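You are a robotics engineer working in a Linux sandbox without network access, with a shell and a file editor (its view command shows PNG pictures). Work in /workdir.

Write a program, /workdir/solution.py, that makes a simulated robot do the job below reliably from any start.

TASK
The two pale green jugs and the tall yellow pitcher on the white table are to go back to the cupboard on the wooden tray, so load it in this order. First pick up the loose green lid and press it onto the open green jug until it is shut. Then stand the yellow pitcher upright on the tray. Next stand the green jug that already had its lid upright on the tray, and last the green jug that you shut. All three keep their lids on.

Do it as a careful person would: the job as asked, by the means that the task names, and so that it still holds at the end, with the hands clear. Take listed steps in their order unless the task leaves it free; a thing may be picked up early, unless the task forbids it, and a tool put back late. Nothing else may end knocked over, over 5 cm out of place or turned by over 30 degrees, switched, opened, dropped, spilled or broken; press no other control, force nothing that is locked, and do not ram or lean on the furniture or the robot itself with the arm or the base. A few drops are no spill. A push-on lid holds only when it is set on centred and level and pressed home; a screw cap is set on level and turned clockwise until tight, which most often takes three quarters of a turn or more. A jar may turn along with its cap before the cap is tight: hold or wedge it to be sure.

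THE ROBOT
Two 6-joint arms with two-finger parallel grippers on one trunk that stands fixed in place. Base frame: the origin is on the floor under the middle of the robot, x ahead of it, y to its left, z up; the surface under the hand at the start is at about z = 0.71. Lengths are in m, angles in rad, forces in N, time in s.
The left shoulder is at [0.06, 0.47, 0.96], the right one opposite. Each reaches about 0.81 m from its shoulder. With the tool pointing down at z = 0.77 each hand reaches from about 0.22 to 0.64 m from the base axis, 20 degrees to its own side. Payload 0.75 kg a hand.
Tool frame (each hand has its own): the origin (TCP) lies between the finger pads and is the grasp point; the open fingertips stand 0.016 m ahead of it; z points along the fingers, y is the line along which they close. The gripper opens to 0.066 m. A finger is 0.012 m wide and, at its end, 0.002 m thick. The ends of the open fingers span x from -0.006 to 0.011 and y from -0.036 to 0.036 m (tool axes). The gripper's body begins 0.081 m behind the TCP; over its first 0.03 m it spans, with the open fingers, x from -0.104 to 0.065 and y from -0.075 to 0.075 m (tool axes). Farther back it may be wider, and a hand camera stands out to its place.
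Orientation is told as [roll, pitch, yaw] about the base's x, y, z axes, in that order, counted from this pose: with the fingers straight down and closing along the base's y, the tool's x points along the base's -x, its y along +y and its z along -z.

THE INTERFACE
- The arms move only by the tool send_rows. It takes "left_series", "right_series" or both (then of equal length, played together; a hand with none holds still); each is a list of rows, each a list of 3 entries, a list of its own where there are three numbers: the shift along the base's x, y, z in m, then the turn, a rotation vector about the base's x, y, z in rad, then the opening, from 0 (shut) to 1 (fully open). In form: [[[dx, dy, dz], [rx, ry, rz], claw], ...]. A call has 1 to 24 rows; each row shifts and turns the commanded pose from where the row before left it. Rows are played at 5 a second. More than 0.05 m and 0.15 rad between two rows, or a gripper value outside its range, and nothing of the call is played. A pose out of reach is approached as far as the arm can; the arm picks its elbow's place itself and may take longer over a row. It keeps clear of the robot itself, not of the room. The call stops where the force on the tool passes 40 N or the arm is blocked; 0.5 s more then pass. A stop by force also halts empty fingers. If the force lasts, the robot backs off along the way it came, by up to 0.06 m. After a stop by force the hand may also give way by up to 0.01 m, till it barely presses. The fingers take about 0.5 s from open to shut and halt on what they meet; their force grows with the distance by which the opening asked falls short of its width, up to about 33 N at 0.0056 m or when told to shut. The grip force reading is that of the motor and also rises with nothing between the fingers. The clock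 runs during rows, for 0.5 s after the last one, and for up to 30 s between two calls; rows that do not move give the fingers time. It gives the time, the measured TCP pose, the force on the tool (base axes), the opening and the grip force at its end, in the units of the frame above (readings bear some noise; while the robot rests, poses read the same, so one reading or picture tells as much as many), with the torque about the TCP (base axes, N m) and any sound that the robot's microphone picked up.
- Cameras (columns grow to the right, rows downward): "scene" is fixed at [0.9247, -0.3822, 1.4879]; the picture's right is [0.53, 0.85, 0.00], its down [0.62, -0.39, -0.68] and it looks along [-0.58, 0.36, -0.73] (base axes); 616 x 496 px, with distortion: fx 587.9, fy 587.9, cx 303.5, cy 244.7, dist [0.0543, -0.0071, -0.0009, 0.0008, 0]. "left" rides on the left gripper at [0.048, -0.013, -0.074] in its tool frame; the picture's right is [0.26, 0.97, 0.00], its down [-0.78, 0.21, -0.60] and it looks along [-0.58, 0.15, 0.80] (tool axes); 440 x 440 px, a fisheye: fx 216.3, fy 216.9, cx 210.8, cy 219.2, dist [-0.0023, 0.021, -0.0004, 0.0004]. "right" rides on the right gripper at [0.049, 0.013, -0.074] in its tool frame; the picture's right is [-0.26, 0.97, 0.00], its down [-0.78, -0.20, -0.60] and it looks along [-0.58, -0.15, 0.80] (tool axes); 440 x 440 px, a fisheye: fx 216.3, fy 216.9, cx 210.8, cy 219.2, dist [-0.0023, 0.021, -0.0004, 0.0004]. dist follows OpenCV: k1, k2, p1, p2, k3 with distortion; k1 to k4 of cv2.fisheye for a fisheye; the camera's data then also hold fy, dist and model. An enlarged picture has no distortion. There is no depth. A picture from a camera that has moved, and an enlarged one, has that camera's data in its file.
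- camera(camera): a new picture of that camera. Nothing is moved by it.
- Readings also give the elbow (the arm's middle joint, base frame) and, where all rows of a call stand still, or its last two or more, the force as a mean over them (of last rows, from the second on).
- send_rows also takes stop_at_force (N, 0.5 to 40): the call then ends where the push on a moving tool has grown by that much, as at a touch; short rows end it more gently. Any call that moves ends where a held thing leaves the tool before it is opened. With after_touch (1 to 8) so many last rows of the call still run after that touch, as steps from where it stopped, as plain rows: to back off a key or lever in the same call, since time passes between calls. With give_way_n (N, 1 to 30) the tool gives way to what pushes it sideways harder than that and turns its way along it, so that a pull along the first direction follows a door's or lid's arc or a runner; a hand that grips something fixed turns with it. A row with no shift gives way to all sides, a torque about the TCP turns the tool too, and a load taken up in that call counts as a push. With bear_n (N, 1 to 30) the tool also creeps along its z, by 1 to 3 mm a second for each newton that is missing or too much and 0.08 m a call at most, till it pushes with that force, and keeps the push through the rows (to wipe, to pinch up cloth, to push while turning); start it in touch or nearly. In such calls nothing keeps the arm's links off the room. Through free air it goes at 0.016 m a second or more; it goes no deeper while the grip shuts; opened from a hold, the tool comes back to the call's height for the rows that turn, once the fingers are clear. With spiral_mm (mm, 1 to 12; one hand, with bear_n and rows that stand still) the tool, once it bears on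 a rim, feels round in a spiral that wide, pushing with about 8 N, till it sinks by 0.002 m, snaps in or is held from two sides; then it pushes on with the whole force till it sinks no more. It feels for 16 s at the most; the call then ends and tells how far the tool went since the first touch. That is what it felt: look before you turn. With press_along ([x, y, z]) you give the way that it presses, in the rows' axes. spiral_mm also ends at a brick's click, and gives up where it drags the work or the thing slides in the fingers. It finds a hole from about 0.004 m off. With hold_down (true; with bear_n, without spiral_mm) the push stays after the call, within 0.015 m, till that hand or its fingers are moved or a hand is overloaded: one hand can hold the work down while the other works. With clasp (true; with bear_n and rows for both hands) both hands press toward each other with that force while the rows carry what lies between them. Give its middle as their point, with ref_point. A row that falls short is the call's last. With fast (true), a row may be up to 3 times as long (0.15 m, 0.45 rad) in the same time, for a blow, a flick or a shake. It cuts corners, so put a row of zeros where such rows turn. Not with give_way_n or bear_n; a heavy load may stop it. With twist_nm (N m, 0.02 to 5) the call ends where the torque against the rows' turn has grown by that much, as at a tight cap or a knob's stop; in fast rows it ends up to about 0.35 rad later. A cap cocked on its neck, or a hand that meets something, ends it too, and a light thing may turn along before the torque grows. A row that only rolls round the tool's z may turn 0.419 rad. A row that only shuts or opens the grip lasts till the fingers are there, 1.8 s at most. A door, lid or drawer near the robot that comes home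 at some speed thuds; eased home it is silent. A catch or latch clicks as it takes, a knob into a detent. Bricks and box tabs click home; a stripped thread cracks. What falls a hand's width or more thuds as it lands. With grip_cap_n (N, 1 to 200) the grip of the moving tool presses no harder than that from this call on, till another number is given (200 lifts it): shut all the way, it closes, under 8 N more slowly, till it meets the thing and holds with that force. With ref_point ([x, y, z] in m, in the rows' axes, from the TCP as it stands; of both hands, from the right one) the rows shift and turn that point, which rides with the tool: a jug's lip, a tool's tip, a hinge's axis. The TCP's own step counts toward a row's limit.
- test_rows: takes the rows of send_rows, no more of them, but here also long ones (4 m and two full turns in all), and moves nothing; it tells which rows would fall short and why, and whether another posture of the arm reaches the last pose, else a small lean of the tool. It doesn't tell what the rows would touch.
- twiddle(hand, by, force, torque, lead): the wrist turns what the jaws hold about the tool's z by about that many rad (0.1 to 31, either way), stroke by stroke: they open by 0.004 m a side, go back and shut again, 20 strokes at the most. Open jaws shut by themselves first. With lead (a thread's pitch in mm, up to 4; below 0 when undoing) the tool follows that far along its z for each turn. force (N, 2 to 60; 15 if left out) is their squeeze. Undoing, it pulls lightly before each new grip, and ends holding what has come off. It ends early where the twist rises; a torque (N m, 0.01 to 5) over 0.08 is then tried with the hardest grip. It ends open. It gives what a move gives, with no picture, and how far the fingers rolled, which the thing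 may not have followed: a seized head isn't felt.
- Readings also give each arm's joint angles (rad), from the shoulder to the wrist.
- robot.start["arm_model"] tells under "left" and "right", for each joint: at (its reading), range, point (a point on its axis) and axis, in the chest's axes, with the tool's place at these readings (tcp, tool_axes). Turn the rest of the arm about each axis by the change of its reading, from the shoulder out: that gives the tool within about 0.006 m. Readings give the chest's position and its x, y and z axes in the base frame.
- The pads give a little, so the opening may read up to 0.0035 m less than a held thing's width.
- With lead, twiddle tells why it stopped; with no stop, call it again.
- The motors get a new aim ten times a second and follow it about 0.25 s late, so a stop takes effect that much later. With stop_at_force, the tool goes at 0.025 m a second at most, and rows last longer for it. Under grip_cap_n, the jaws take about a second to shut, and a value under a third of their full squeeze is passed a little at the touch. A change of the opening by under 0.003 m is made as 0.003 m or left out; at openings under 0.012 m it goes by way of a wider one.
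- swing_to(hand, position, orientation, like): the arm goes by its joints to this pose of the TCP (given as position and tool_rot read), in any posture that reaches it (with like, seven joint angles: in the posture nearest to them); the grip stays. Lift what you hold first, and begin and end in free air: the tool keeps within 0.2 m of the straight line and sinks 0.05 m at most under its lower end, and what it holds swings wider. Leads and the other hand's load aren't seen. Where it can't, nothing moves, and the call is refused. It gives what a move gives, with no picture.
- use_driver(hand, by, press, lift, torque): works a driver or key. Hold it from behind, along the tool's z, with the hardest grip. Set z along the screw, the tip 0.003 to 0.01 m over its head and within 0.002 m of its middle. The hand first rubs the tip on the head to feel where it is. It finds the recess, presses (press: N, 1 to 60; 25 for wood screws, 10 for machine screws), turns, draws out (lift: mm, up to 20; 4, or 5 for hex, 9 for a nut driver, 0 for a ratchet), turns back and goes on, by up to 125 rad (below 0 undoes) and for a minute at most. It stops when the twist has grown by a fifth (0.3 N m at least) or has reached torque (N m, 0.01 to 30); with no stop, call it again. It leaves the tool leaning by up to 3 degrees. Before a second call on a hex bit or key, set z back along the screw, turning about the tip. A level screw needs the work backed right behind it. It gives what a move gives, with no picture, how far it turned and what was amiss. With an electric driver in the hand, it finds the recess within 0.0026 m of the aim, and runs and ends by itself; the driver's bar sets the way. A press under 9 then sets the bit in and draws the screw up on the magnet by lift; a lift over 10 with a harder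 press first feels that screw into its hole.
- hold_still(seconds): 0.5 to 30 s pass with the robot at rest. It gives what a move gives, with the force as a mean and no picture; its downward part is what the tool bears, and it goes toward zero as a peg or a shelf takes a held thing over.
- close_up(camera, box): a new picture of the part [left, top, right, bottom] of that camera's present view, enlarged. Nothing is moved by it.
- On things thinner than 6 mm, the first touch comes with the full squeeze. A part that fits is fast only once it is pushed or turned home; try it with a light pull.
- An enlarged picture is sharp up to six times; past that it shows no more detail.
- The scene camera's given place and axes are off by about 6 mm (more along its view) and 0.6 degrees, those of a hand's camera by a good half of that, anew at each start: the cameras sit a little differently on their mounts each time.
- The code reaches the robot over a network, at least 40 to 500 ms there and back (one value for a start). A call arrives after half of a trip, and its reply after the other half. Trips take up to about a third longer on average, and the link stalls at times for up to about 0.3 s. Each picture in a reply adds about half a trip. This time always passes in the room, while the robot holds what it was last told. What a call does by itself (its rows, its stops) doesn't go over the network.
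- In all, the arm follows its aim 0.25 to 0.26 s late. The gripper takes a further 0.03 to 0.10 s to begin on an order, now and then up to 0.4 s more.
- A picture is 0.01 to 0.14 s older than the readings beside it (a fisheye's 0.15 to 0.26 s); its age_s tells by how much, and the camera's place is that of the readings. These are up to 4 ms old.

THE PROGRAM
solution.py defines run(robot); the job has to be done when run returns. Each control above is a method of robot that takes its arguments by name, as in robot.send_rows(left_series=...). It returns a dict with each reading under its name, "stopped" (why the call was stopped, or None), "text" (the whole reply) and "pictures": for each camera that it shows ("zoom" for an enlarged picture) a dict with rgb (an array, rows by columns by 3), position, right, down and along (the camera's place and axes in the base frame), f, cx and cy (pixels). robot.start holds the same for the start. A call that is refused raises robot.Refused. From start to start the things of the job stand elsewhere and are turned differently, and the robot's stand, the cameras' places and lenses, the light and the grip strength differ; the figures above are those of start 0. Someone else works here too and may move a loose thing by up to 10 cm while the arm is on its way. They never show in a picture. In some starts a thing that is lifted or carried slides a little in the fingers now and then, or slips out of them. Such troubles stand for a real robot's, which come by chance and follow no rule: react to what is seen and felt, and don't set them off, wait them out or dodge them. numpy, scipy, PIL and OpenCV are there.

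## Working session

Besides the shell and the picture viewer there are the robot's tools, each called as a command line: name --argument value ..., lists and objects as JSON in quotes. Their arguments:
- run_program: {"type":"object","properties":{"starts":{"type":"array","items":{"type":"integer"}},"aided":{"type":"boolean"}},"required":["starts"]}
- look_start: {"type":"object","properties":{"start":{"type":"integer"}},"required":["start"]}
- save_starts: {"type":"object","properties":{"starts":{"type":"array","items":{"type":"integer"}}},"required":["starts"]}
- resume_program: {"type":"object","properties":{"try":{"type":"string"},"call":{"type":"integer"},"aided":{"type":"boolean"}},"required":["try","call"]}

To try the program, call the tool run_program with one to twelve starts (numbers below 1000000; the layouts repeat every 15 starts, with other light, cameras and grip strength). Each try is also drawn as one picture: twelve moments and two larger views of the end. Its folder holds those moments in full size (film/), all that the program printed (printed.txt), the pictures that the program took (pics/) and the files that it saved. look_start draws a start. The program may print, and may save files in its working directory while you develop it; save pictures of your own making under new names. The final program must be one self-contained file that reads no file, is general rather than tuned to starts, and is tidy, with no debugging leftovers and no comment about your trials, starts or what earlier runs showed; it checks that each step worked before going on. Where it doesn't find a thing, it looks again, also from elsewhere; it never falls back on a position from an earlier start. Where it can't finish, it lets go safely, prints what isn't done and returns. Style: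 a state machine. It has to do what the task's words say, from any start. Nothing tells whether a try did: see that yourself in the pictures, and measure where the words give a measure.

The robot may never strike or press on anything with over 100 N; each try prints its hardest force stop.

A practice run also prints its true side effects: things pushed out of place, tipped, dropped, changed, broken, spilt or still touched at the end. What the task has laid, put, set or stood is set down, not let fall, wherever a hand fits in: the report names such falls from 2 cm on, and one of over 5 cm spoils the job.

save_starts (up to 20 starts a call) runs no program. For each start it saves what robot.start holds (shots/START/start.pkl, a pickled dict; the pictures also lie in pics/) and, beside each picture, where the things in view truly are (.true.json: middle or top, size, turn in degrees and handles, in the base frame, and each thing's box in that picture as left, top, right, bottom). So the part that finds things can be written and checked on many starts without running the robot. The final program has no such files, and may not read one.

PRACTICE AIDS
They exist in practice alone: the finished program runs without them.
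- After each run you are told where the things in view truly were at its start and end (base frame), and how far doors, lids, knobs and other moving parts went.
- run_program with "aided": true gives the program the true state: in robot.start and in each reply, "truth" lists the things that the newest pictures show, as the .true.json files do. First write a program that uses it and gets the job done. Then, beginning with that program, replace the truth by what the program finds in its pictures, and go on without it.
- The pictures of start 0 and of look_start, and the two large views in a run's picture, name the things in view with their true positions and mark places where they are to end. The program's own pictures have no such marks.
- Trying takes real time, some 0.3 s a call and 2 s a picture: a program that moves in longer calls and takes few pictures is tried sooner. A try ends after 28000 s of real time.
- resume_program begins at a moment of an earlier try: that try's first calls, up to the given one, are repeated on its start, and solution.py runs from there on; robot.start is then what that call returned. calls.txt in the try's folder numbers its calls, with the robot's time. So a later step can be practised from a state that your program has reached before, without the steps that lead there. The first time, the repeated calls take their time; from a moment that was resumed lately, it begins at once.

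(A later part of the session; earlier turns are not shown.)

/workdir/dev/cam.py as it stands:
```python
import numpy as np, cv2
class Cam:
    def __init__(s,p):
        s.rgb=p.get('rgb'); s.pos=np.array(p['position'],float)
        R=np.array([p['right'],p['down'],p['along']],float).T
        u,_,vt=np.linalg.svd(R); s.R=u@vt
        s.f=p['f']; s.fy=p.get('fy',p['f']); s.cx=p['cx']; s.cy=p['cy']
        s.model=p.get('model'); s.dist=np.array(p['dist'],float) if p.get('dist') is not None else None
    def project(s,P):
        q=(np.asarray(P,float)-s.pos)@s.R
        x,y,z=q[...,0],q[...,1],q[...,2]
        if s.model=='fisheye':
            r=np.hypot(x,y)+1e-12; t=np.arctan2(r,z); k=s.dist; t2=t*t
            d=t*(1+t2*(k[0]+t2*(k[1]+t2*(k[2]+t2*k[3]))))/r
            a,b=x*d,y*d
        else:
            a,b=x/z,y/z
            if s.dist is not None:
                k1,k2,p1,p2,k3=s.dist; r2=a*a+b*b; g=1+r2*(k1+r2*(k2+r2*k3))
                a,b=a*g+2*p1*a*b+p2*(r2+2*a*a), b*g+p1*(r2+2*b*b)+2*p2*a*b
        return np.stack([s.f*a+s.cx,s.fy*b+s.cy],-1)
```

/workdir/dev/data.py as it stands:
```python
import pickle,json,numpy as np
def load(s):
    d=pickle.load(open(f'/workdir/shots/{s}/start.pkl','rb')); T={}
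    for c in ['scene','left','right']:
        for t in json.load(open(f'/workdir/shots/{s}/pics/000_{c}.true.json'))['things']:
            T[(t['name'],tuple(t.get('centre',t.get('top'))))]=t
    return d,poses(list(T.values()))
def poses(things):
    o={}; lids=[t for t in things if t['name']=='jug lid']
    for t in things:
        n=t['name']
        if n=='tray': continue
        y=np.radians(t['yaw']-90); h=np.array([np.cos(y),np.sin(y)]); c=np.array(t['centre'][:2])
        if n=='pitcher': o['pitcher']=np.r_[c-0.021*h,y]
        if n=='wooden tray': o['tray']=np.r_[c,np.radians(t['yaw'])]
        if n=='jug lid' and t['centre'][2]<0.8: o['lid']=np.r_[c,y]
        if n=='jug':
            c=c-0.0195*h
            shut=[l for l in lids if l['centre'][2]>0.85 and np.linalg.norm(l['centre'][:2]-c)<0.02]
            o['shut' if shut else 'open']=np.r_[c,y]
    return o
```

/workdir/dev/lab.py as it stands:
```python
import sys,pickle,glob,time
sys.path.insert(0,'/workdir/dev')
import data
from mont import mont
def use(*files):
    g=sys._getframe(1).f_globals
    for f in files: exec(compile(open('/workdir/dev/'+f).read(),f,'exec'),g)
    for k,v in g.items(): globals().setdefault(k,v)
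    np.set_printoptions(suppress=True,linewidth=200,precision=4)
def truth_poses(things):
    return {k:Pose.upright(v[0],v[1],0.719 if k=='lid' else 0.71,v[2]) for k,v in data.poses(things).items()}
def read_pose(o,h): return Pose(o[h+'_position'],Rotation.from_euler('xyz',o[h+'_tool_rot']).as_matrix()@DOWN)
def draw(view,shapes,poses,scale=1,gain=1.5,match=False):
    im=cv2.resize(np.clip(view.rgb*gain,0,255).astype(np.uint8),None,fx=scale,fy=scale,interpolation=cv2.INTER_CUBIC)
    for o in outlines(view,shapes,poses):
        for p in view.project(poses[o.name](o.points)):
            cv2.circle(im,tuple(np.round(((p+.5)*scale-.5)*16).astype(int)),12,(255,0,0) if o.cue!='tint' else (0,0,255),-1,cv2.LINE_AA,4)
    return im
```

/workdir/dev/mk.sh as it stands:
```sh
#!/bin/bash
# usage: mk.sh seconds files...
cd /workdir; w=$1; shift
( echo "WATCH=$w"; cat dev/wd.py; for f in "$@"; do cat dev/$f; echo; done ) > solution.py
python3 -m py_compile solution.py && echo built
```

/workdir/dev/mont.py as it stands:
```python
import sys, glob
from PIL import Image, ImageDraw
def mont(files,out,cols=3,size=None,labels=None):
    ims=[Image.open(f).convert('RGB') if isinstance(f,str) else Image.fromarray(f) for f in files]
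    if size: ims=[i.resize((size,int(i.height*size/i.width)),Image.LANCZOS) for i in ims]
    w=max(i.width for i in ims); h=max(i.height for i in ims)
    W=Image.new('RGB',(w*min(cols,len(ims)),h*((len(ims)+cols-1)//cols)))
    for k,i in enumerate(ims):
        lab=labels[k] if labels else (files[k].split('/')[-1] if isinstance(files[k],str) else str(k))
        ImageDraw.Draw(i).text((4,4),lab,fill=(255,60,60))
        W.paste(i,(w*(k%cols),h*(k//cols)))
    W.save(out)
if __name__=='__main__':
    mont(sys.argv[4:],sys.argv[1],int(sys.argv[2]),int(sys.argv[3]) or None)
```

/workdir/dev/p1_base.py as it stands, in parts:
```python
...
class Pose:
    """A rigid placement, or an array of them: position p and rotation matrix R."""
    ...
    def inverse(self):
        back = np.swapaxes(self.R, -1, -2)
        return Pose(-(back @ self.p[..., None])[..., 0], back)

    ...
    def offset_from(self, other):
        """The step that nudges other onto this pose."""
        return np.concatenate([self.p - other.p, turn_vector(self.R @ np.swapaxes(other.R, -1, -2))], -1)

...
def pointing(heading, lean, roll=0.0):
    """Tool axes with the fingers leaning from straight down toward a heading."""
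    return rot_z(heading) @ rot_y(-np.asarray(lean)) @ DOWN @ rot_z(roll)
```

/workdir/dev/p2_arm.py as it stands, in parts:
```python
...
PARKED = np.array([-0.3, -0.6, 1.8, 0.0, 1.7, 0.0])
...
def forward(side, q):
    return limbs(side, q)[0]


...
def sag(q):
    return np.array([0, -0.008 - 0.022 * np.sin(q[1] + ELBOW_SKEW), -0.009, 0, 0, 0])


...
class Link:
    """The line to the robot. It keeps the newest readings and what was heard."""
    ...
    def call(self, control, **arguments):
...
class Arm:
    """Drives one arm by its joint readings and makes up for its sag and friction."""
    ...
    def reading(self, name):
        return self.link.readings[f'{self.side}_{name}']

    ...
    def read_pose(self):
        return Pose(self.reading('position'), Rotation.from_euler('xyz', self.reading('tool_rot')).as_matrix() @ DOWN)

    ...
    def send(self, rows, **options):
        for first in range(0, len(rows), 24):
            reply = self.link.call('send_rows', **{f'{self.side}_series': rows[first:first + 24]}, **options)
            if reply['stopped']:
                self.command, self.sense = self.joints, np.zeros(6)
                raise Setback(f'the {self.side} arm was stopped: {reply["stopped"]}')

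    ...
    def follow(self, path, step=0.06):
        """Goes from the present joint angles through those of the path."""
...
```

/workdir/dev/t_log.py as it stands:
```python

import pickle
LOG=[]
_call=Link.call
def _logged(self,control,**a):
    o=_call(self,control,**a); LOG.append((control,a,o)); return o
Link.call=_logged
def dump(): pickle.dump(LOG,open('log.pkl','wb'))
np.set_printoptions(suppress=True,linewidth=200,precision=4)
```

```bash
cd /workdir; cat > dev/an5.py <<'E'
from lab import *
use('p1_base.py','p2_arm.py')
log=pickle.load(open('runs/011_start5/log.pkl','rb'))
S=[k for n,k,o in log if n=='servo']
np.set_printoptions(precision=1)
for a,b in list(zip(S[:-1],S[1:]))[6:45]:
    print('want',(b['goal']-a['q'])*1000,' dcmd',(b['cmd']-a['cmd'])*1000,' dq',(b['q']-a['q'])*1000,' lag',(b['cmd']-b['q']-sag(b['q']))*1000)
E
python3 dev/an5.py; python3 dev/mont.py tmp/a.png 4 480 runs/011_start5/pics/*zoom.png runs/011_start13/pics/*zoom.png
```

```text
want [-2.4  4.5 -7.1  3.9  4.2 -3.7]  dcmd [ -9.4  28.5 -23.    7.1  17.4 -12.1]  dq [-7.1  2.1 -4.1 10.1  3.4 -7.2]  lag [  0.3  12.8 -11.4  -1.3   5.7  -0.6]
want [ 4.7  2.4 -3.  -6.2  0.8  3.5]  dcmd [  8.7   2.4  -3.  -10.2   0.8   7.5]  dq [ 2.6  2.9 -5.5 -2.   3.4  0.9]  lag [ 6.4 12.3 -8.9 -9.4  3.1  6. ]
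want [21.5 -7.6  4.5 -9.5  4.9 22.1]  dcmd [ 21.5 -31.5  14.5  -9.5   4.9  22.1]  dq [ 23.8  -0.    0.4 -11.6   4.5  23.3]  lag [  4.1 -19.1   5.2  -7.3   3.5   4.7]
want [-2.2 -7.6  4.1  2.1  0.4 -1.3]  dcmd [-6.2 -7.4  4.1  6.1  0.  -3.8]  dq [ 0.2 -2.4  1.9 -0.   0.6  0.2]  lag [ -2.3 -24.1   7.4  -1.1   2.9   0.8]
want [-2.5 -5.1  2.2  2.2 -0.3 -1.4]  dcmd [-2.5 -5.   2.2  2.2  0.  -2.9]  dq [-1.2 -4.9  1.1 -0.1  3.9  0.3]  lag [ -3.6 -24.4   8.5   1.1  -1.   -2.4]
want [ 22.8  -1.1 -12.4  -3.9  13.1  21.3]  dcmd [ 26.8  -1.1 -22.4  -7.9  13.1  25.3]  dq [18.3 -7.6 -2.3  0.   5.6 16.3]  lag [  4.9 -18.  -11.6  -6.9   6.5   6.6]
want [  4.5   6.5 -10.   -3.9   7.5   4.9]  dcmd [  4.5  30.3 -10.   -3.9   7.5   4.9]  dq [  5.3  -0.1 -12.7  -4.1  10.4   2.7]  lag [ 4.1 12.4 -8.9 -6.7  3.6  8.8]
want [-0.8  6.6  2.6  0.2 -2.9  2.2]  dcmd [-2.5  6.5 12.6  0.  -6.9  2.2]  dq [-0.3  5.2 -2.3 -1.6 -1.3  7.2]  lag [ 1.9 13.8  6.  -5.1 -2.   3.8]
want [-0.5  1.4  4.9  1.8 -1.6 -5. ]  dcmd [-1.5  1.4  4.9  5.4 -1.6 -9. ]  dq [-0.4  2.5  1.1  0.9 -0.6 -4.9]  lag [ 0.8 12.7  9.9 -0.6 -3.  -0.2]
want [-0.1 -1.1  3.9  0.9 -1.  -0. ]  dcmd [  0.  -14.7   3.9   1.3  -1.    0. ]  dq [-0.8 -0.7 13.2  3.6 -6.4 -2.1]  lag [ 1.6 -1.3  0.6 -2.8  2.4  1.9]
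want [ 0.7 -0.4 -9.3 -2.7  5.4  2.1]  dcmd [  2.1  -5.6 -19.3  -6.7   9.4   6.1]  dq [  1.7   0.8 -14.6  -9.6  14.1   7.2]  lag [ 2.  -7.7 -4.1  0.1 -2.3  0.8]
want [-1.  -1.3  5.3  7.  -8.6 -5.1]  dcmd [ -2.9  -6.5  15.3  11.  -12.6  -9.1]  dq [ -0.5  -1.1   4.7   8.5 -10.9  -4.2]  lag [ -0.4 -13.1   6.5   2.6  -4.   -4.1]
want [-1.4  1.5 -5.1 -1.1  6.3 -2.4]  dcmd [ -2.8   5.2 -15.5   1.   10.8  -2.9]  dq [-3.6 -0.6  3.1  5.   2.9 -4.5]  lag [  0.4  -7.3 -12.1  -1.4   3.9  -2.6]
want [ 2.3  2.1 -8.2 -6.1  3.4  2.1]  dcmd [  6.3  21.2  -8.2 -10.1   3.4   6.1]  dq [  1.2   1.2 -16.8  -5.    7.9   1.5]  lag [ 5.5 12.7 -3.5 -6.5 -0.6  2.1]
want [ 1.1  0.8  8.6 -1.1 -4.6  0.6]  dcmd [ 1.1  0.8 18.6 -1.1 -8.6  0. ]  dq [ 4.7  0.2 10.4 -6.9 -9.5  0.1]  lag [ 1.9 13.4  4.7 -0.7  0.3  2. ]
want [-3.6  0.7 -1.9  5.8  4.9  0.6]  dcmd [ -7.6   0.7 -11.1   9.8   8.9   0. ]  dq [-4.1  4.6 -4.6  7.3 13.2 -0.2]  lag [-1.6  9.6 -1.9  1.9 -4.   2.2]
want [ 0.5 -3.9  2.7 -1.4 -8.3  0.8]  dcmd [  1.6 -27.8  12.   -4.3 -12.3   0. ]  dq [-0.1 -0.3 -0.6 -0.8 -6.5  1.9]  lag [  0.1 -18.   10.7  -1.6  -9.7   0.3]
want [ 0.6 -3.6  3.3 -0.6 -1.8 -1.1]  dcmd [ 1.9 -3.6  3.3  0.  -1.8  0. ]  dq [-0.  -0.4  0.6  0.5 -0.4 -2. ]  lag [  2.1 -21.1  13.5  -2.1 -11.1   2.3]
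want [ 0.7 -3.2  2.8 -1.1 -1.4  0.9]  dcmd [ 2.  -3.1  2.8 -2.2 -1.4  0. ]  dq [ 1.6 -2.   8.4 -1.7 -8.   2.8]  lag [  2.5 -22.3   7.9  -2.7  -4.5  -0.4]
want [  3.8 -12.3  17.   -1.2  -4.1   4.6]  dcmd [  2.9 -13.   15.    0.4  -7.7   2.6]  dq [  2.1 -10.7  10.3  -1.5  -1.1   2.4]  lag [  3.2 -24.9  12.5  -0.8 -11.   -0.3]
want [ 1.7 -1.6  6.6  0.2 -3.1  2.2]  dcmd [ 1.7 -1.6  6.6  0.  -3.1  2.2]  dq [ 4.7 -3.5  6.6 -1.4 -2.5  5.3]  lag [  0.2 -23.1  12.6   0.6 -11.6  -3.3]
want [-3.   1.8  0.1  1.6 -0.5 -3.1]  dcmd [-7.  23.9  0.   4.9  0.  -7.1]  dq [-6.3  0.2  2.4  4.6 -4.8 -4.1]  lag [-0.5  0.7 10.1  1.  -6.8 -6.3]
want [ 3.3  1.7 -2.4 -2.9  4.2  1.1]  dcmd [  7.3   3.6 -12.4  -6.5   8.2   0. ]  dq [ 2.9 -0.1 -1.  -0.8  3.8  0. ]  lag [ 3.9  4.3 -1.3 -4.7 -2.3 -6.3]
want [-11.   21.3 -15.3   0.8  -6.5  -9.9]  dcmd [-15.   20.8 -15.3   2.5 -10.5  -9.9]  dq [ -9.4  11.8  -9.4   0.8  -8.5 -17.4]  lag [-1.7 13.6 -7.2 -3.  -4.4  1.2]
want [-1.6  9.5 -5.9  0.   1.9  7.5]  dcmd [-1.6  9.3 -5.9  0.   5.8 11.5]  dq [ 0.6 12.2 -9.4 -4.8  4.9 12.8]  lag [-3.9 10.9 -3.7  1.8 -3.5 -0.1]
want [  21.7  187.5 -130.2  -90.2 -459.  -105.8]  dcmd [  25.7  183.7 -130.2  -91.9 -462.9 -109.8]  dq [  18.5  183.1 -125.9  -83.1 -456.5 -107.1]  lag [ 3.4 15.2 -7.9 -7.  -9.9 -2.8]
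want [ 3.2  4.4 -4.2 -7.1 -2.5  1.3]  dcmd [ 3.2  4.3 -4.2 -7.1 -2.5  3.8]  dq [  4.9   2.5  -0.8 -14.3 -16.7   4.6]  lag [  1.7  17.1 -11.4   0.1   4.3  -3.5]
want [-1.7  1.9 -3.4  7.2 14.2 -3.3]  dcmd [-5.   1.9 -3.4 11.2 18.2 -5.8]  dq [-0.8  3.4 -6.1 13.5 18.2 -7.9]  lag [-2.4 15.7 -8.7 -2.2  4.3 -1.4]
want [-0.8 -1.4  2.7 -6.3 -4.   4.7]  dcmd [ -1.5 -18.8  12.7 -10.3  -8.    8.7]  dq [ -1.3  -0.4   1.2 -13.8  -1.3   8.5]  lag [-2.6 -2.8  2.8  1.2 -2.4 -1.2]
want [ 0.5 -1.1  1.4  7.4 -2.7 -3.8]  dcmd [ 1.5 -7.6  1.4 11.4 -2.7 -7.8]  dq [-0.2  0.5 -0.2  2.7 -1.2  0.3]  lag [ -0.9 -10.9   4.4  10.   -3.9  -9.3]
want [ 0.7 -1.5  1.7  4.7 -1.5 -4.1]  dcmd [ 2.1 -1.5  1.7  4.7 -1.5 -4.1]  dq [ 0.7 -0.6  2.2 10.4 -4.4 -4.8]  lag [  0.6 -11.8   3.9   4.3  -1.   -8.7]
want [ 0.1 -0.9 -0.5 -5.6  2.9  0.6]  dcmd [ 0.  -0.9 -3.3 -9.6  6.9  0. ]  dq [-0.4 -0.5  0.7  1.9 -0.7 -9.1]  lag [  0.9 -12.2  -0.1  -7.2   6.6   0.4]
want [ 2.  -5.8  6.7 -9.4  1.4 12.7]  dcmd [  4.6  -6.6  13.9 -12.5 -13.1  20.9]  dq [  1.9  -0.2  -1.2 -13.4   7.1  14.2]  lag [  3.6 -18.6  15.   -6.3 -13.6   7.2]
want [ 0.1 -5.6  7.9  4.  -5.8 -1.5]  dcmd [ 0.  -5.5  7.9  8.  -5.8 -4.5]  dq [ 2.9 -0.9 10.7 -1.3 -9.6  7.8]  lag [  0.7 -23.2  12.3   3.1  -9.8  -5.2]
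want [-2.8 -4.7 -2.7  5.3  3.8 -9.3]  dcmd [ -6.8  -4.6 -12.7   5.3   7.8 -10.3]  dq [ -6.1  -3.4  -0.   16.7   1.  -21.2]  lag [ -0.  -24.5  -0.4  -8.2  -3.1   5.7]
want [  3.3  -1.3  -2.7 -11.3   2.8  11.9]  dcmd [  7.3  -1.3  -2.7 -15.3   2.8  15.9]  dq [  4.6  -2.    0.7 -22.5  -1.1  23.3]  lag [  2.6 -23.8  -3.8  -1.1   0.8  -1.7]
want [ -1.4   0.7  -3.4  11.2   3.9 -11.4]  dcmd [ -4.1   8.6  -3.4  15.2   3.9 -15.4]  dq [ -0.8  -0.4   0.1  14.1  -1.4 -14.8]  lag [ -0.7 -14.8  -7.3  -0.    6.1  -2.3]
want [-0.6  1.1 -3.5 -2.9  5.3  3.4]  dcmd [-1.7 14.  -3.5 -6.9  5.3  7.4]  dq [-3.  -0.  -1.3 -2.5  8.6  2.2]  lag [ 0.6 -0.8 -9.4 -4.4  2.8  2.9]
want [ 2.4  1.1 -2.2 -0.4 -3.3  1.2]  dcmd [ 6.3  4.1 -2.2  0.  -7.3  0. ]  dq [ 3.3 -0.2 -2.3 -4.  -0.5  4.8]  lag [ 3.5  3.6 -9.3 -0.4 -3.9 -1.9]
```

View /workdir/tmp/a.png

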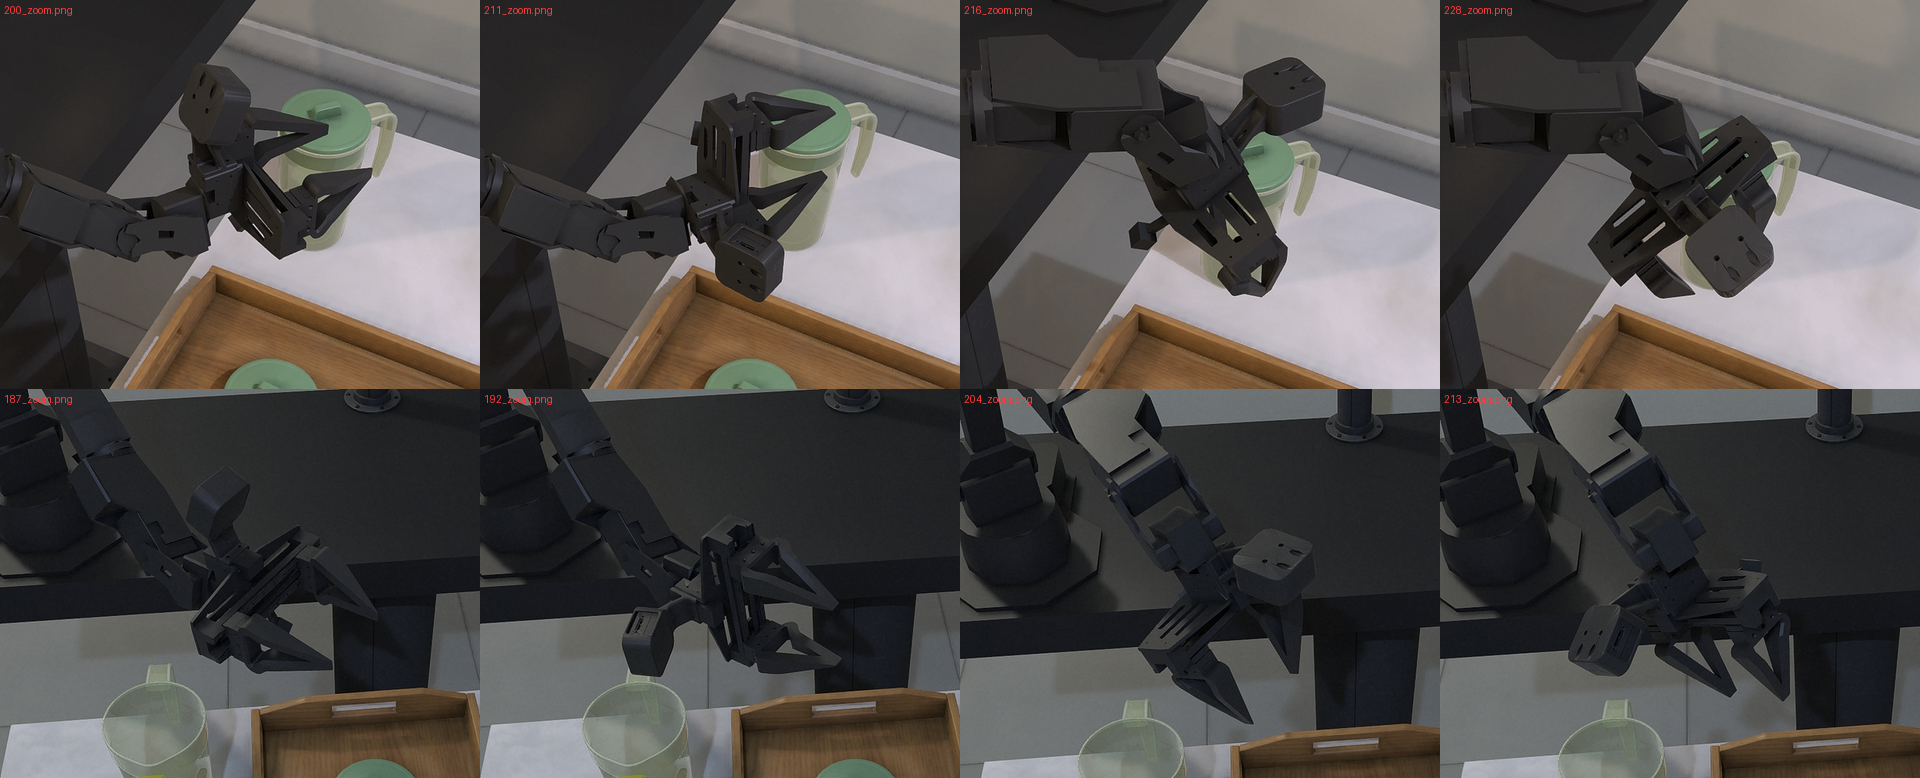

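```bash
cd /workdir; cat > dev/an5.py <<'E'
from lab import *
use('p1_base.py','p2_arm.py')
log=pickle.load(open('runs/011_start5/log.pkl','rb'))
np.set_printoptions(precision=1)
D=[];last=None
for i,(n,k,o) in enumerate(log):
    if 'right_position' in o:
        q=np.delete(o['right_joint angles'],2); d=read_pose(o,'right').offset_from(forward('right',q)); D.append(d); last=o
        if 10<i<50: print(i,d*1000, o['right_joint angles'], o['time'])
print(np.std(D,0)*1000,np.mean(D,0)*1000)
E
python3 dev/an5.py
cat > dev/t2.py <<'E'
def run(robot):
    LOG.append(('start',{},robot.start))
    try: main(robot)
    finally: dump()
def main(robot):
    np.set_printoptions(precision=1)
    link=Link(robot); L,R=Arm(link,'left'),Arm(link,'right'); rng=np.random.default_rng(1)
    for a in (L,R):
        q=a.joints; q[1:]=PARKED[1:]; a.follow(np.array([q,PARKED]),0.14)
    a=R
    raw=lambda:np.delete(a.reading('joint angles'),2)
    def holds(tag,n=3):
        p0,q0=a.read_pose,raw()
        for i in range(n):
            link.call('hold_still',seconds=0.5); print(tag,'hold',a.read_pose.offset_from(p0)*1000,(raw()-q0)*1000)
    T=Pose((0.42,-0.2,1.05),pointing(0.3,0.3)); a.follow(inverse('right',T,1),0.12); holds('far')
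    for d in ([0,0,-.002],)*10+([0.001,0,0],)*10+([0,0,0],)*3:
        p0,q0=a.read_pose,raw(); a.send([[d,[0,0,0],1.0]]); print(np.array(d)*1000,a.read_pose.offset_from(p0)*1000,(raw()-q0)*1000); holds('   ',1)
E
dev/mk.sh 600 cam.py p1_base.py p2_arm.py t_log.py t2.py
```

```text
12 [-0.1 -0.  -0.1  1.8  0.1 -1.1] [0.693, 0.12, 0.0, 1.485, -0.119, 1.264, 0.412] 22.3
14 [-0.1 -0.6  0.   0.2  1.  -0.1] [0.693, 0.12, 0.0, 1.482, -0.122, 1.269, 0.412] 23.2
16 [-0.1 -0.3  0.2 -1.1 -1.  -0.4] [0.698, 0.12, 0.0, 1.482, -0.122, 1.262, 0.419] 24.1
18 [-0.5  0.2  0.5  0.7 -0.5  1.1] [0.696, 0.12, 0.0, 1.491, -0.122, 1.253, 0.419] 24.9
19 [-0.2 -0.2  0.8  1.4 -2.5 -0.1] [0.691, 0.124, 0.0, 1.477, -0.113, 1.267, 0.412] 25.9
21 [-0.6 -0.1  0.1 -0.2 -0.2 -0.6] [0.693, 0.126, 0.0, 1.471, -0.115, 1.269, 0.412] 26.8
23 [-0.6 -0.2  0.6  0.   0.  -0.3] [0.717, 0.126, 0.0, 1.473, -0.127, 1.272, 0.436] 28.1
25 [-0.4  0.1  0.9  1.3 -1.5 -0.1] [0.717, 0.124, 0.0, 1.475, -0.127, 1.274, 0.436] 28.9
27 [-0.2 -0.5  0.5  0.6 -0.7 -1.6] [0.717, 0.119, 0.0, 1.475, -0.127, 1.278, 0.436] 29.8
29 [-0.4 -0.4  0.2  0.5 -1.1  0.6] [0.735, 0.112, 0.0, 1.471, -0.127, 1.285, 0.454] 31.1
31 [-0.5 -0.3  0.5  0.8 -1.4  0.1] [0.74, 0.112, 0.0, 1.459, -0.131, 1.295, 0.456] 32.0
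33 [-0.3 -0.   0.2  0.5  0.8  0.4] [0.74, 0.115, 0.0, 1.459, -0.134, 1.292, 0.464] 32.9
35 [-0.3 -0.3  0.5  1.2 -0.   0. ] [0.74, 0.119, 0.0, 1.459, -0.133, 1.292, 0.459] 33.7
37 [-0.8 -0.1  0.4  0.8 -0.3  1.4] [0.738, 0.119, 0.0, 1.471, -0.129, 1.286, 0.457] 34.6
39 [-0.5 -0.2  0.3  0.4 -0.5 -0.2] [0.74, 0.119, 0.0, 1.457, -0.138, 1.3, 0.463] 35.5
41 [-0.3 -0.5  0.6  1.  -1.9 -0.3] [0.74, 0.119, 0.0, 1.461, -0.129, 1.29, 0.459] 36.4
43 [-0.3 -0.2  0.8  0.8 -0.9 -0.8] [0.74, 0.119, 0.0, 1.464, -0.133, 1.29, 0.459] 37.3
44 [-0.4 -0.5  0.8  2.5 -1.1  0.5] [0.737, 0.119, 0.0, 1.464, -0.126, 1.293, 0.456] 38.1
46 [-0.4 -0.3  0.9  0.3 -1.3 -0. ] [0.737, 0.119, 0.0, 1.449, -0.129, 1.299, 0.456] 39.0
48 [-0.3 -0.4  0.   0.4 -1.2 -0.1] [0.742, 0.119, 0.0, 1.457, -0.136, 1.292, 0.456] 39.9
[0.3 0.3 0.4 0.9 1.2 1.1] [-0.5 -0.3  0.2  0.6  0.  -0.4]
built
```

run_program --starts '[5]' --aided true

```text
start 5: the program ran to its end; ended at 69 s after 53 calls; force stops 0; side effects: none; picture: runs/012_start5/film.png
truly, at the start (base frame, m): jug middle [0.43, -0.39, 0.797], turned -90.0 degrees; pitcher middle [0.639, -0.38, 0.826], turned -90.0 degrees; tray top [0.54, -0.16, 0.719], turned 0.0 degrees; jug middle [0.422, 0.142, 0.797], turned 143.0 degrees; jug lid middle [0.41, 0.127, 0.882], turned 143.0 degrees; jug lid middle [0.48, -0.16, 0.745], turned -90.0 degrees; pitcher lid middle [0.66, -0.38, 0.938], turned -90.0 degrees; wooden tray middle [0.54, -0.16, 0.741], turned 0.0 degrees
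truly, at the end (base frame, m): jug middle [0.43, -0.39, 0.797], turned -90.0 degrees; pitcher middle [0.639, -0.38, 0.826], turned -90.0 degrees; tray top [0.54, -0.16, 0.719], turned 0.0 degrees; jug middle [0.422, 0.142, 0.797], turned 143.0 degrees; jug lid middle [0.48, -0.16, 0.745], turned -90.0 degrees; pitcher lid middle [0.66, -0.38, 0.938], turned -90.0 degrees; wooden tray middle [0.54, -0.16, 0.741], turned 0.0 degrees; jug lid middle [0.41, 0.127, 0.882], turned 143.0 degrees
hold [-0.2  0.  -0.4  0.   0.   0. ] [0. 0. 0. 0. 0. 0.]
[ 0.  0. -2.] [ 0.1  0.1 -1.2  0.  -0.   2. ] [ 0.  0.  3.  0. -5.  0.]
    hold [ 0.  -0.1 -0.4  0.   0.   0. ] [0. 0. 2. 0. 0. 0.]
[ 0.  0. -2.] [ 0.4  0.4 -1.8  0.6 -1.9 -3. ] [ 0.  0.  5.  0. -9.  2.]
    hold [-0.5 -0.3 -1.5 -0.6  1.9 -0. ] [ 0.  0.  6.  0. -2.  2.]
[ 0.  0. -2.] [ 0.1  0.4 -1.1  2.4 -1.4  0.6] [ 0.  2.  3.  0. -7.  0.]
    hold [ 0.  -0.1 -0.4 -2.4  1.4 -0.6] [0. 0. 0. 0. 0. 0.]
[ 0.  0. -2.] [-0.4  0.  -2.6  0.   0.   0. ] [ 0.  0.  9.  0. -7.  2.]
    hold [-0.1  0.  -0.4 -0.3  1.  -0. ] [0. 0. 2. 0. 0. 0.]
[ 0.  0. -2.] [ 0.2  0.1 -0.5  0.3 -1.   1. ] [ 0.  0.  0. -1. -3.  0.]
    hold [ 0.   0.  -0.3  0.   0.   0. ] [0. 0. 1. 0. 0. 0.]
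[ 0.  0. -2.] [ 0.  -0.2 -2.3 -0.3  1.  -0. ] [ 0.  0.  7.  0. -7.  1.]
    hold [-0.4 -0.1 -0.7  0.   0.   0. ] [ 0.  1.  2.  0. -2.  0.]
[1. 0. 0.] [ 0.1  0.1 -0.2  0.   0.   0. ] [ 0.  0.  0.  0. -2.  0.]
    hold [ 0.  -0.1 -0.2  0.   0.   0. ] [0. 0. 2. 0. 0. 0.]
[1. 0. 0.] [ 0.1  0.  -0.1  0.   0.   0. ] [0. 0. 0. 0. 0. 0.]
    hold [ 0.1  0.  -0.1  0.   0.   0. ] [0. 0. 0. 0. 0. 0.]
[1. 0. 0.] [ 0.1  0.1 -1.2 -2.4  1.4 -0.6] [ 0.  4. -2.  0.  0.  0.]
    hold [0.1 0.  0.  0.  0.  0. ] [0. 0. 0. 0. 0. 0.]
[1. 0. 0.] [ 1.5 -1.  -1.2 -3.   3.3 -2.6] [-4.  3.  0.  0.  0. -1.]
    hold [ 0.3  0.   0.2  1.5 -1.6  0.3] [ 0.  0. -2.  0.  0.  0.]
[1. 0. 0.] [ 0.9  0.4  0.9  1.5 -1.6  0.3] [-1.  2. -5.  0.  0. -2.]
    hold [0.3 0.1 0.2 0.  0.  0. ] [0. 0. 0. 0. 2. 0.]
[1. 0. 0.] [ 0.7 -0.5 -0.3 -0.9 -0.3 -0.3] [-2.  2. -2.  0.  0. -2.]
    hold [0.2 0.  0.1 0.  0.  0. ] [0. 0. 0. 0. 0. 0.]
[1. 0. 0.] [ 0.9 -0.2 -1.  -1.5  1.6  1.7] [-2.  3. -1.  0.  0. -2.]
    hold [0.2 0.1 0.2 0.  0.  0. ] [ 0.  0. -2.  0.  0.  0.]
[1. 0. 0.] [ 0.2  0.1  0.1  0.6 -1.9  0. ] [0. 2. 0. 0. 0. 0.]
    hold [ 0.   0.1  0.   0.  -0.  -2. ] [ 0.  0. -2.  0.  0.  0.]
[1. 0. 0.] [ 1.7  0.  -0.2 -0.   0.   2. ] [-3.  4. -3.  1.  0. -3.]
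    hold [0.3 0.1 0.  0.  0.  0. ] [ 0.  1. -2.  0.  0.  0.]
[1. 0. 0.] [ 0.2  0.2 -0.2  0.   0.   0. ] [ 0.  0. -2.  0.  0.  0.]
    hold [ 0.1  0.1 -0.3  0.   0.   0. ] [0. 2. 0. 0. 0. 0.]
[0 0 0] [ 0.2  0.1  0.1 -0.3  1.  -2. ] [ 0.  0. -2.  0.  0.  0.]
    hold [0.2 0.1 0.2 0.  0.  0. ] [0. 0. 0. 0. 2. 0.]
[0 0 0] [0.1 0.1 0.1 0.  0.  0. ] [ 0.  2. -1.  0.  0.  0.]
    hold [0.3 0.  0.5 0.  0.  0. ] [0. 0. 0. 0. 0. 0.]
[0 0 0] [0.1 0.1 0.1 0.  0.  0. ] [0. 0. 0. 0. 0. 0.]
    hold [0.2 0.  0.1 0.  0.  0. ] [ 0.  0. -2.  0.  0.  0.]
```

```bash
cd /workdir; cat runs/012_start5/printed.txt
```

```text
far hold [ 0.1  0.5  0.1  0.6 -1.9  0. ] [ 2.  0. -2.  0. -2.  0.]
far hold [ 0.4  0.7  0.2  1.2 -3.8 -0. ] [ 2.  0. -2.  0. -2.  0.]
far hold [ 0.6  0.9  0.3  1.2 -3.8 -0. ] [ 2.  0. -4. -2. -2.  0.]
[ 0.  0. -2.] [ 1.   0.9  0.5  4.2 -3.9 -1.1] [ 0.  2.  0.  0. -5.  2.]
    hold [ 0.1  0.1 -0.1 -1.8 -0.6  0.4] [0. 0. 0. 0. 0. 0.]
[ 0.  0. -2.] [ 0.6  0.8 -0.2  5.1 -3.7  0.2] [ 2.  0.  0.  0. -7.  1.]
    hold [ 0.   0.1 -0.3  0.   0.   0. ] [0. 0. 2. 0. 0. 0.]
[ 0.  0. -2.] [ 0.2  0.3 -1.6  0.6 -1.9  2. ] [ 0.  0.  5.  0. -9.  0.]
    hold [-0.3 -0.1 -2.3 -1.2  3.8 -0. ] [ 0.  2.  7.  0. -5.  0.]
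[ 0.  0. -2.] [ 0.3  0.2 -0.3  0.6 -1.9 -0. ] [ 0.  0.  2.  0. -2.  0.]
    hold [-0.2  0.  -0.4  0.   0.   0. ] [0. 0. 0. 0. 0. 0.]
[ 0.  0. -2.] [ 0.1  0.1 -1.2  0.  -0.   2. ] [ 0.  0.  3.  0. -5.  0.]
    hold [ 0.  -0.1 -0.4  0.   0.   0. ] [0. 0. 2. 0. 0. 0.]
[ 0.  0. -2.] [ 0.4  0.4 -1.8  0.6 -1.9 -3. ] [ 0.  0.  5.  0. -9.  2.]
    hold [-0.5 -0.3 -1.5 -0.6  1.9 -0. ] [ 0.  0.  6.  0. -2.  2.]
[ 0.  0. -2.] [ 0.1  0.4 -1.1  2.4 -1.4  0.6] [ 0.  2.  3.  0. -7.  0.]
    hold [ 0.  -0.1 -0.4 -2.4  1.4 -0.6] [0. 0. 0. 0. 0. 0.]
[ 0.  0. -2.] [-0.4  0.  -2.6  0.   0.   0. ] [ 0.  0.  9.  0. -7.  2.]
    hold [-0.1  0.  -0.4 -0.3  1.  -0. ] [0. 0. 2. 0. 0. 0.]
[ 0.  0. -2.] [ 0.2  0.1 -0.5  0.3 -1.   1. ] [ 0.  0.  0. -1. -3.  0.]
    hold [ 0.   0.  -0.3  0.   0.   0. ] [0. 0. 1. 0. 0. 0.]
[ 0.  0. -2.] [ 0.  -0.2 -2.3 -0.3  1.  -0. ] [ 0.  0.  7.  0. -7.  1.]
    hold [-0.4 -0.1 -0.7  0.   0.   0. ] [ 0.  1.  2.  0. -2.  0.]
[1. 0. 0.] [ 0.1  0.1 -0.2  0.   0.   0. ] [ 0.  0.  0.  0. -2.  0.]
    hold [ 0.  -0.1 -0.2  0.   0.   0. ] [0. 0. 2. 0. 0. 0.]
[1. 0. 0.] [ 0.1  0.  -0.1  0.   0.   0. ] [0. 0. 0. 0. 0. 0.]
    hold [ 0.1  0.  -0.1  0.   0.   0. ] [0. 0. 0. 0. 0. 0.]
[1. 0. 0.] [ 0.1  0.1 -1.2 -2.4  1.4 -0.6] [ 0.  4. -2.  0.  0.  0.]
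    hold [0.1 0.  0.  0.  0.  0. ] [0. 0. 0. 0. 0. 0.]
[1. 0. 0.] [ 1.5 -1.  -1.2 -3.   3.3 -2.6] [-4.  3.  0.  0.  0. -1.]
    hold [ 0.3  0.   0.2  1.5 -1.6  0.3] [ 0.  0. -2.  0.  0.  0.]
[1. 0. 0.] [ 0.9  0.4  0.9  1.5 -1.6  0.3] [-1.  2. -5.  0.  0. -2.]
    hold [0.3 0.1 0.2 0.  0.  0. ] [0. 0. 0. 0. 2. 0.]
[1. 0. 0.] [ 0.7 -0.5 -0.3 -0.9 -0.3 -0.3] [-2.  2. -2.  0.  0. -2.]
    hold [0.2 0.  0.1 0.  0.  0. ] [0. 0. 0. 0. 0. 0.]
[1. 0. 0.] [ 0.9 -0.2 -1.  -1.5  1.6  1.7] [-2.  3. -1.  0.  0. -2.]
    hold [0.2 0.1 0.2 0.  0.  0. ] [ 0.  0. -2.  0.  0.  0.]
[1. 0. 0.] [ 0.2  0.1  0.1  0.6 -1.9  0. ] [0. 2. 0. 0. 0. 0.]
    hold [ 0.   0.1  0.   0.  -0.  -2. ] [ 0.  0. -2.  0.  0.  0.]
[1. 0. 0.] [ 1.7  0.  -0.2 -0.   0.   2. ] [-3.  4. -3.  1.  0. -3.]
    hold [0.3 0.1 0.  0.  0.  0. ] [ 0.  1. -2.  0.  0.  0.]
[1. 0. 0.] [ 0.2  0.2 -0.2  0.   0.   0. ] [ 0.  0. -2.  0.  0.  0.]
    hold [ 0.1  0.1 -0.3  0.   0.   0. ] [0. 2. 0. 0. 0. 0.]
[0 0 0] [ 0.2  0.1  0.1 -0.3  1.  -2. ] [ 0.  0. -2.  0.  0.  0.]
    hold [0.2 0.1 0.2 0.  0.  0. ] [0. 0. 0. 0. 2. 0.]
[0 0 0] [0.1 0.1 0.1 0.  0.  0. ] [ 0.  2. -1.  0.  0.  0.]
    hold [0.3 0.  0.5 0.  0.  0. ] [0. 0. 0. 0. 0. 0.]
[0 0 0] [0.1 0.1 0.1 0.  0.  0. ] [0. 0. 0. 0. 0. 0.]
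    hold [0.2 0.  0.1 0.  0.  0. ] [ 0.  0. -2.  0.  0.  0.]
```

```bash
cd /workdir; ls runs/006_start0/pics | tr '\n' ' '; ls runs/009_start6/pics | tr '\n' ' '; python3 dev/mont.py tmp/a.png 4 440 $(ls runs/006_start0/pics/*right.png | head -8) $(ls runs/009_start6/pics/*right.png | head -4) $(ls runs/011_start13/pics/*right.png | tail -4)
```

```text
000_left.json 000_left.png 000_right.json 000_right.png 000_scene.json 000_scene.png 003_right.json 003_right.png 004_zoom.json 004_zoom.png 010_right.json 010_right.png 011_zoom.json 011_zoom.png 013_right.json 013_right.png 014_zoom.json 014_zoom.png 017_right.json 017_right.png 018_zoom.json 018_zoom.png 024_right.json 024_right.png 025_zoom.json 025_zoom.png 029_right.json 029_right.png 030_zoom.json 030_zoom.png 036_right.json 036_right.png 037_zoom.json 037_zoom.png 039_right.json 039_right.png 040_zoom.json 040_zoom.png 043_right.json 043_right.png 044_zoom.json 044_zoom.png 049_right.json 049_right.png 050_zoom.json 050_zoom.png 062_left.json 062_left.png 063_zoom.json 063_zoom.png 066_left.json 066_left.png 067_zoom.json 067_zoom.png 070_left.json 070_left.png 071_zoom.json 071_zoom.png 076_left.json 076_left.png 077_zoom.json 077_zoom.png 085_left.json 085_left.png 086_zoom.json 086_zoom.png 089_left.json 089_left.png 090_zoom.json 090_zoom.png 093_left.json 093_left.png 094_zoom.json 094_zoom.png 099_left.json 099_left.png 100_zoom.json 100_zoom.png 000_left.json 000_left.png 000_right.json 000_right.png 000_scene.json 000_scene.png 006_right.json 006_right.png 007_zoom.json 007_zoom.png 012_right.json 012_right.png 013_zoom.json 013_zoom.png 015_right.json 015_right.png 016_zoom.json 016_zoom.png 021_zoom.json 021_zoom.png 025_right.json 025_right.png 026_zoom.json 026_zoom.png 029_zoom.json 029_zoom.png 
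```

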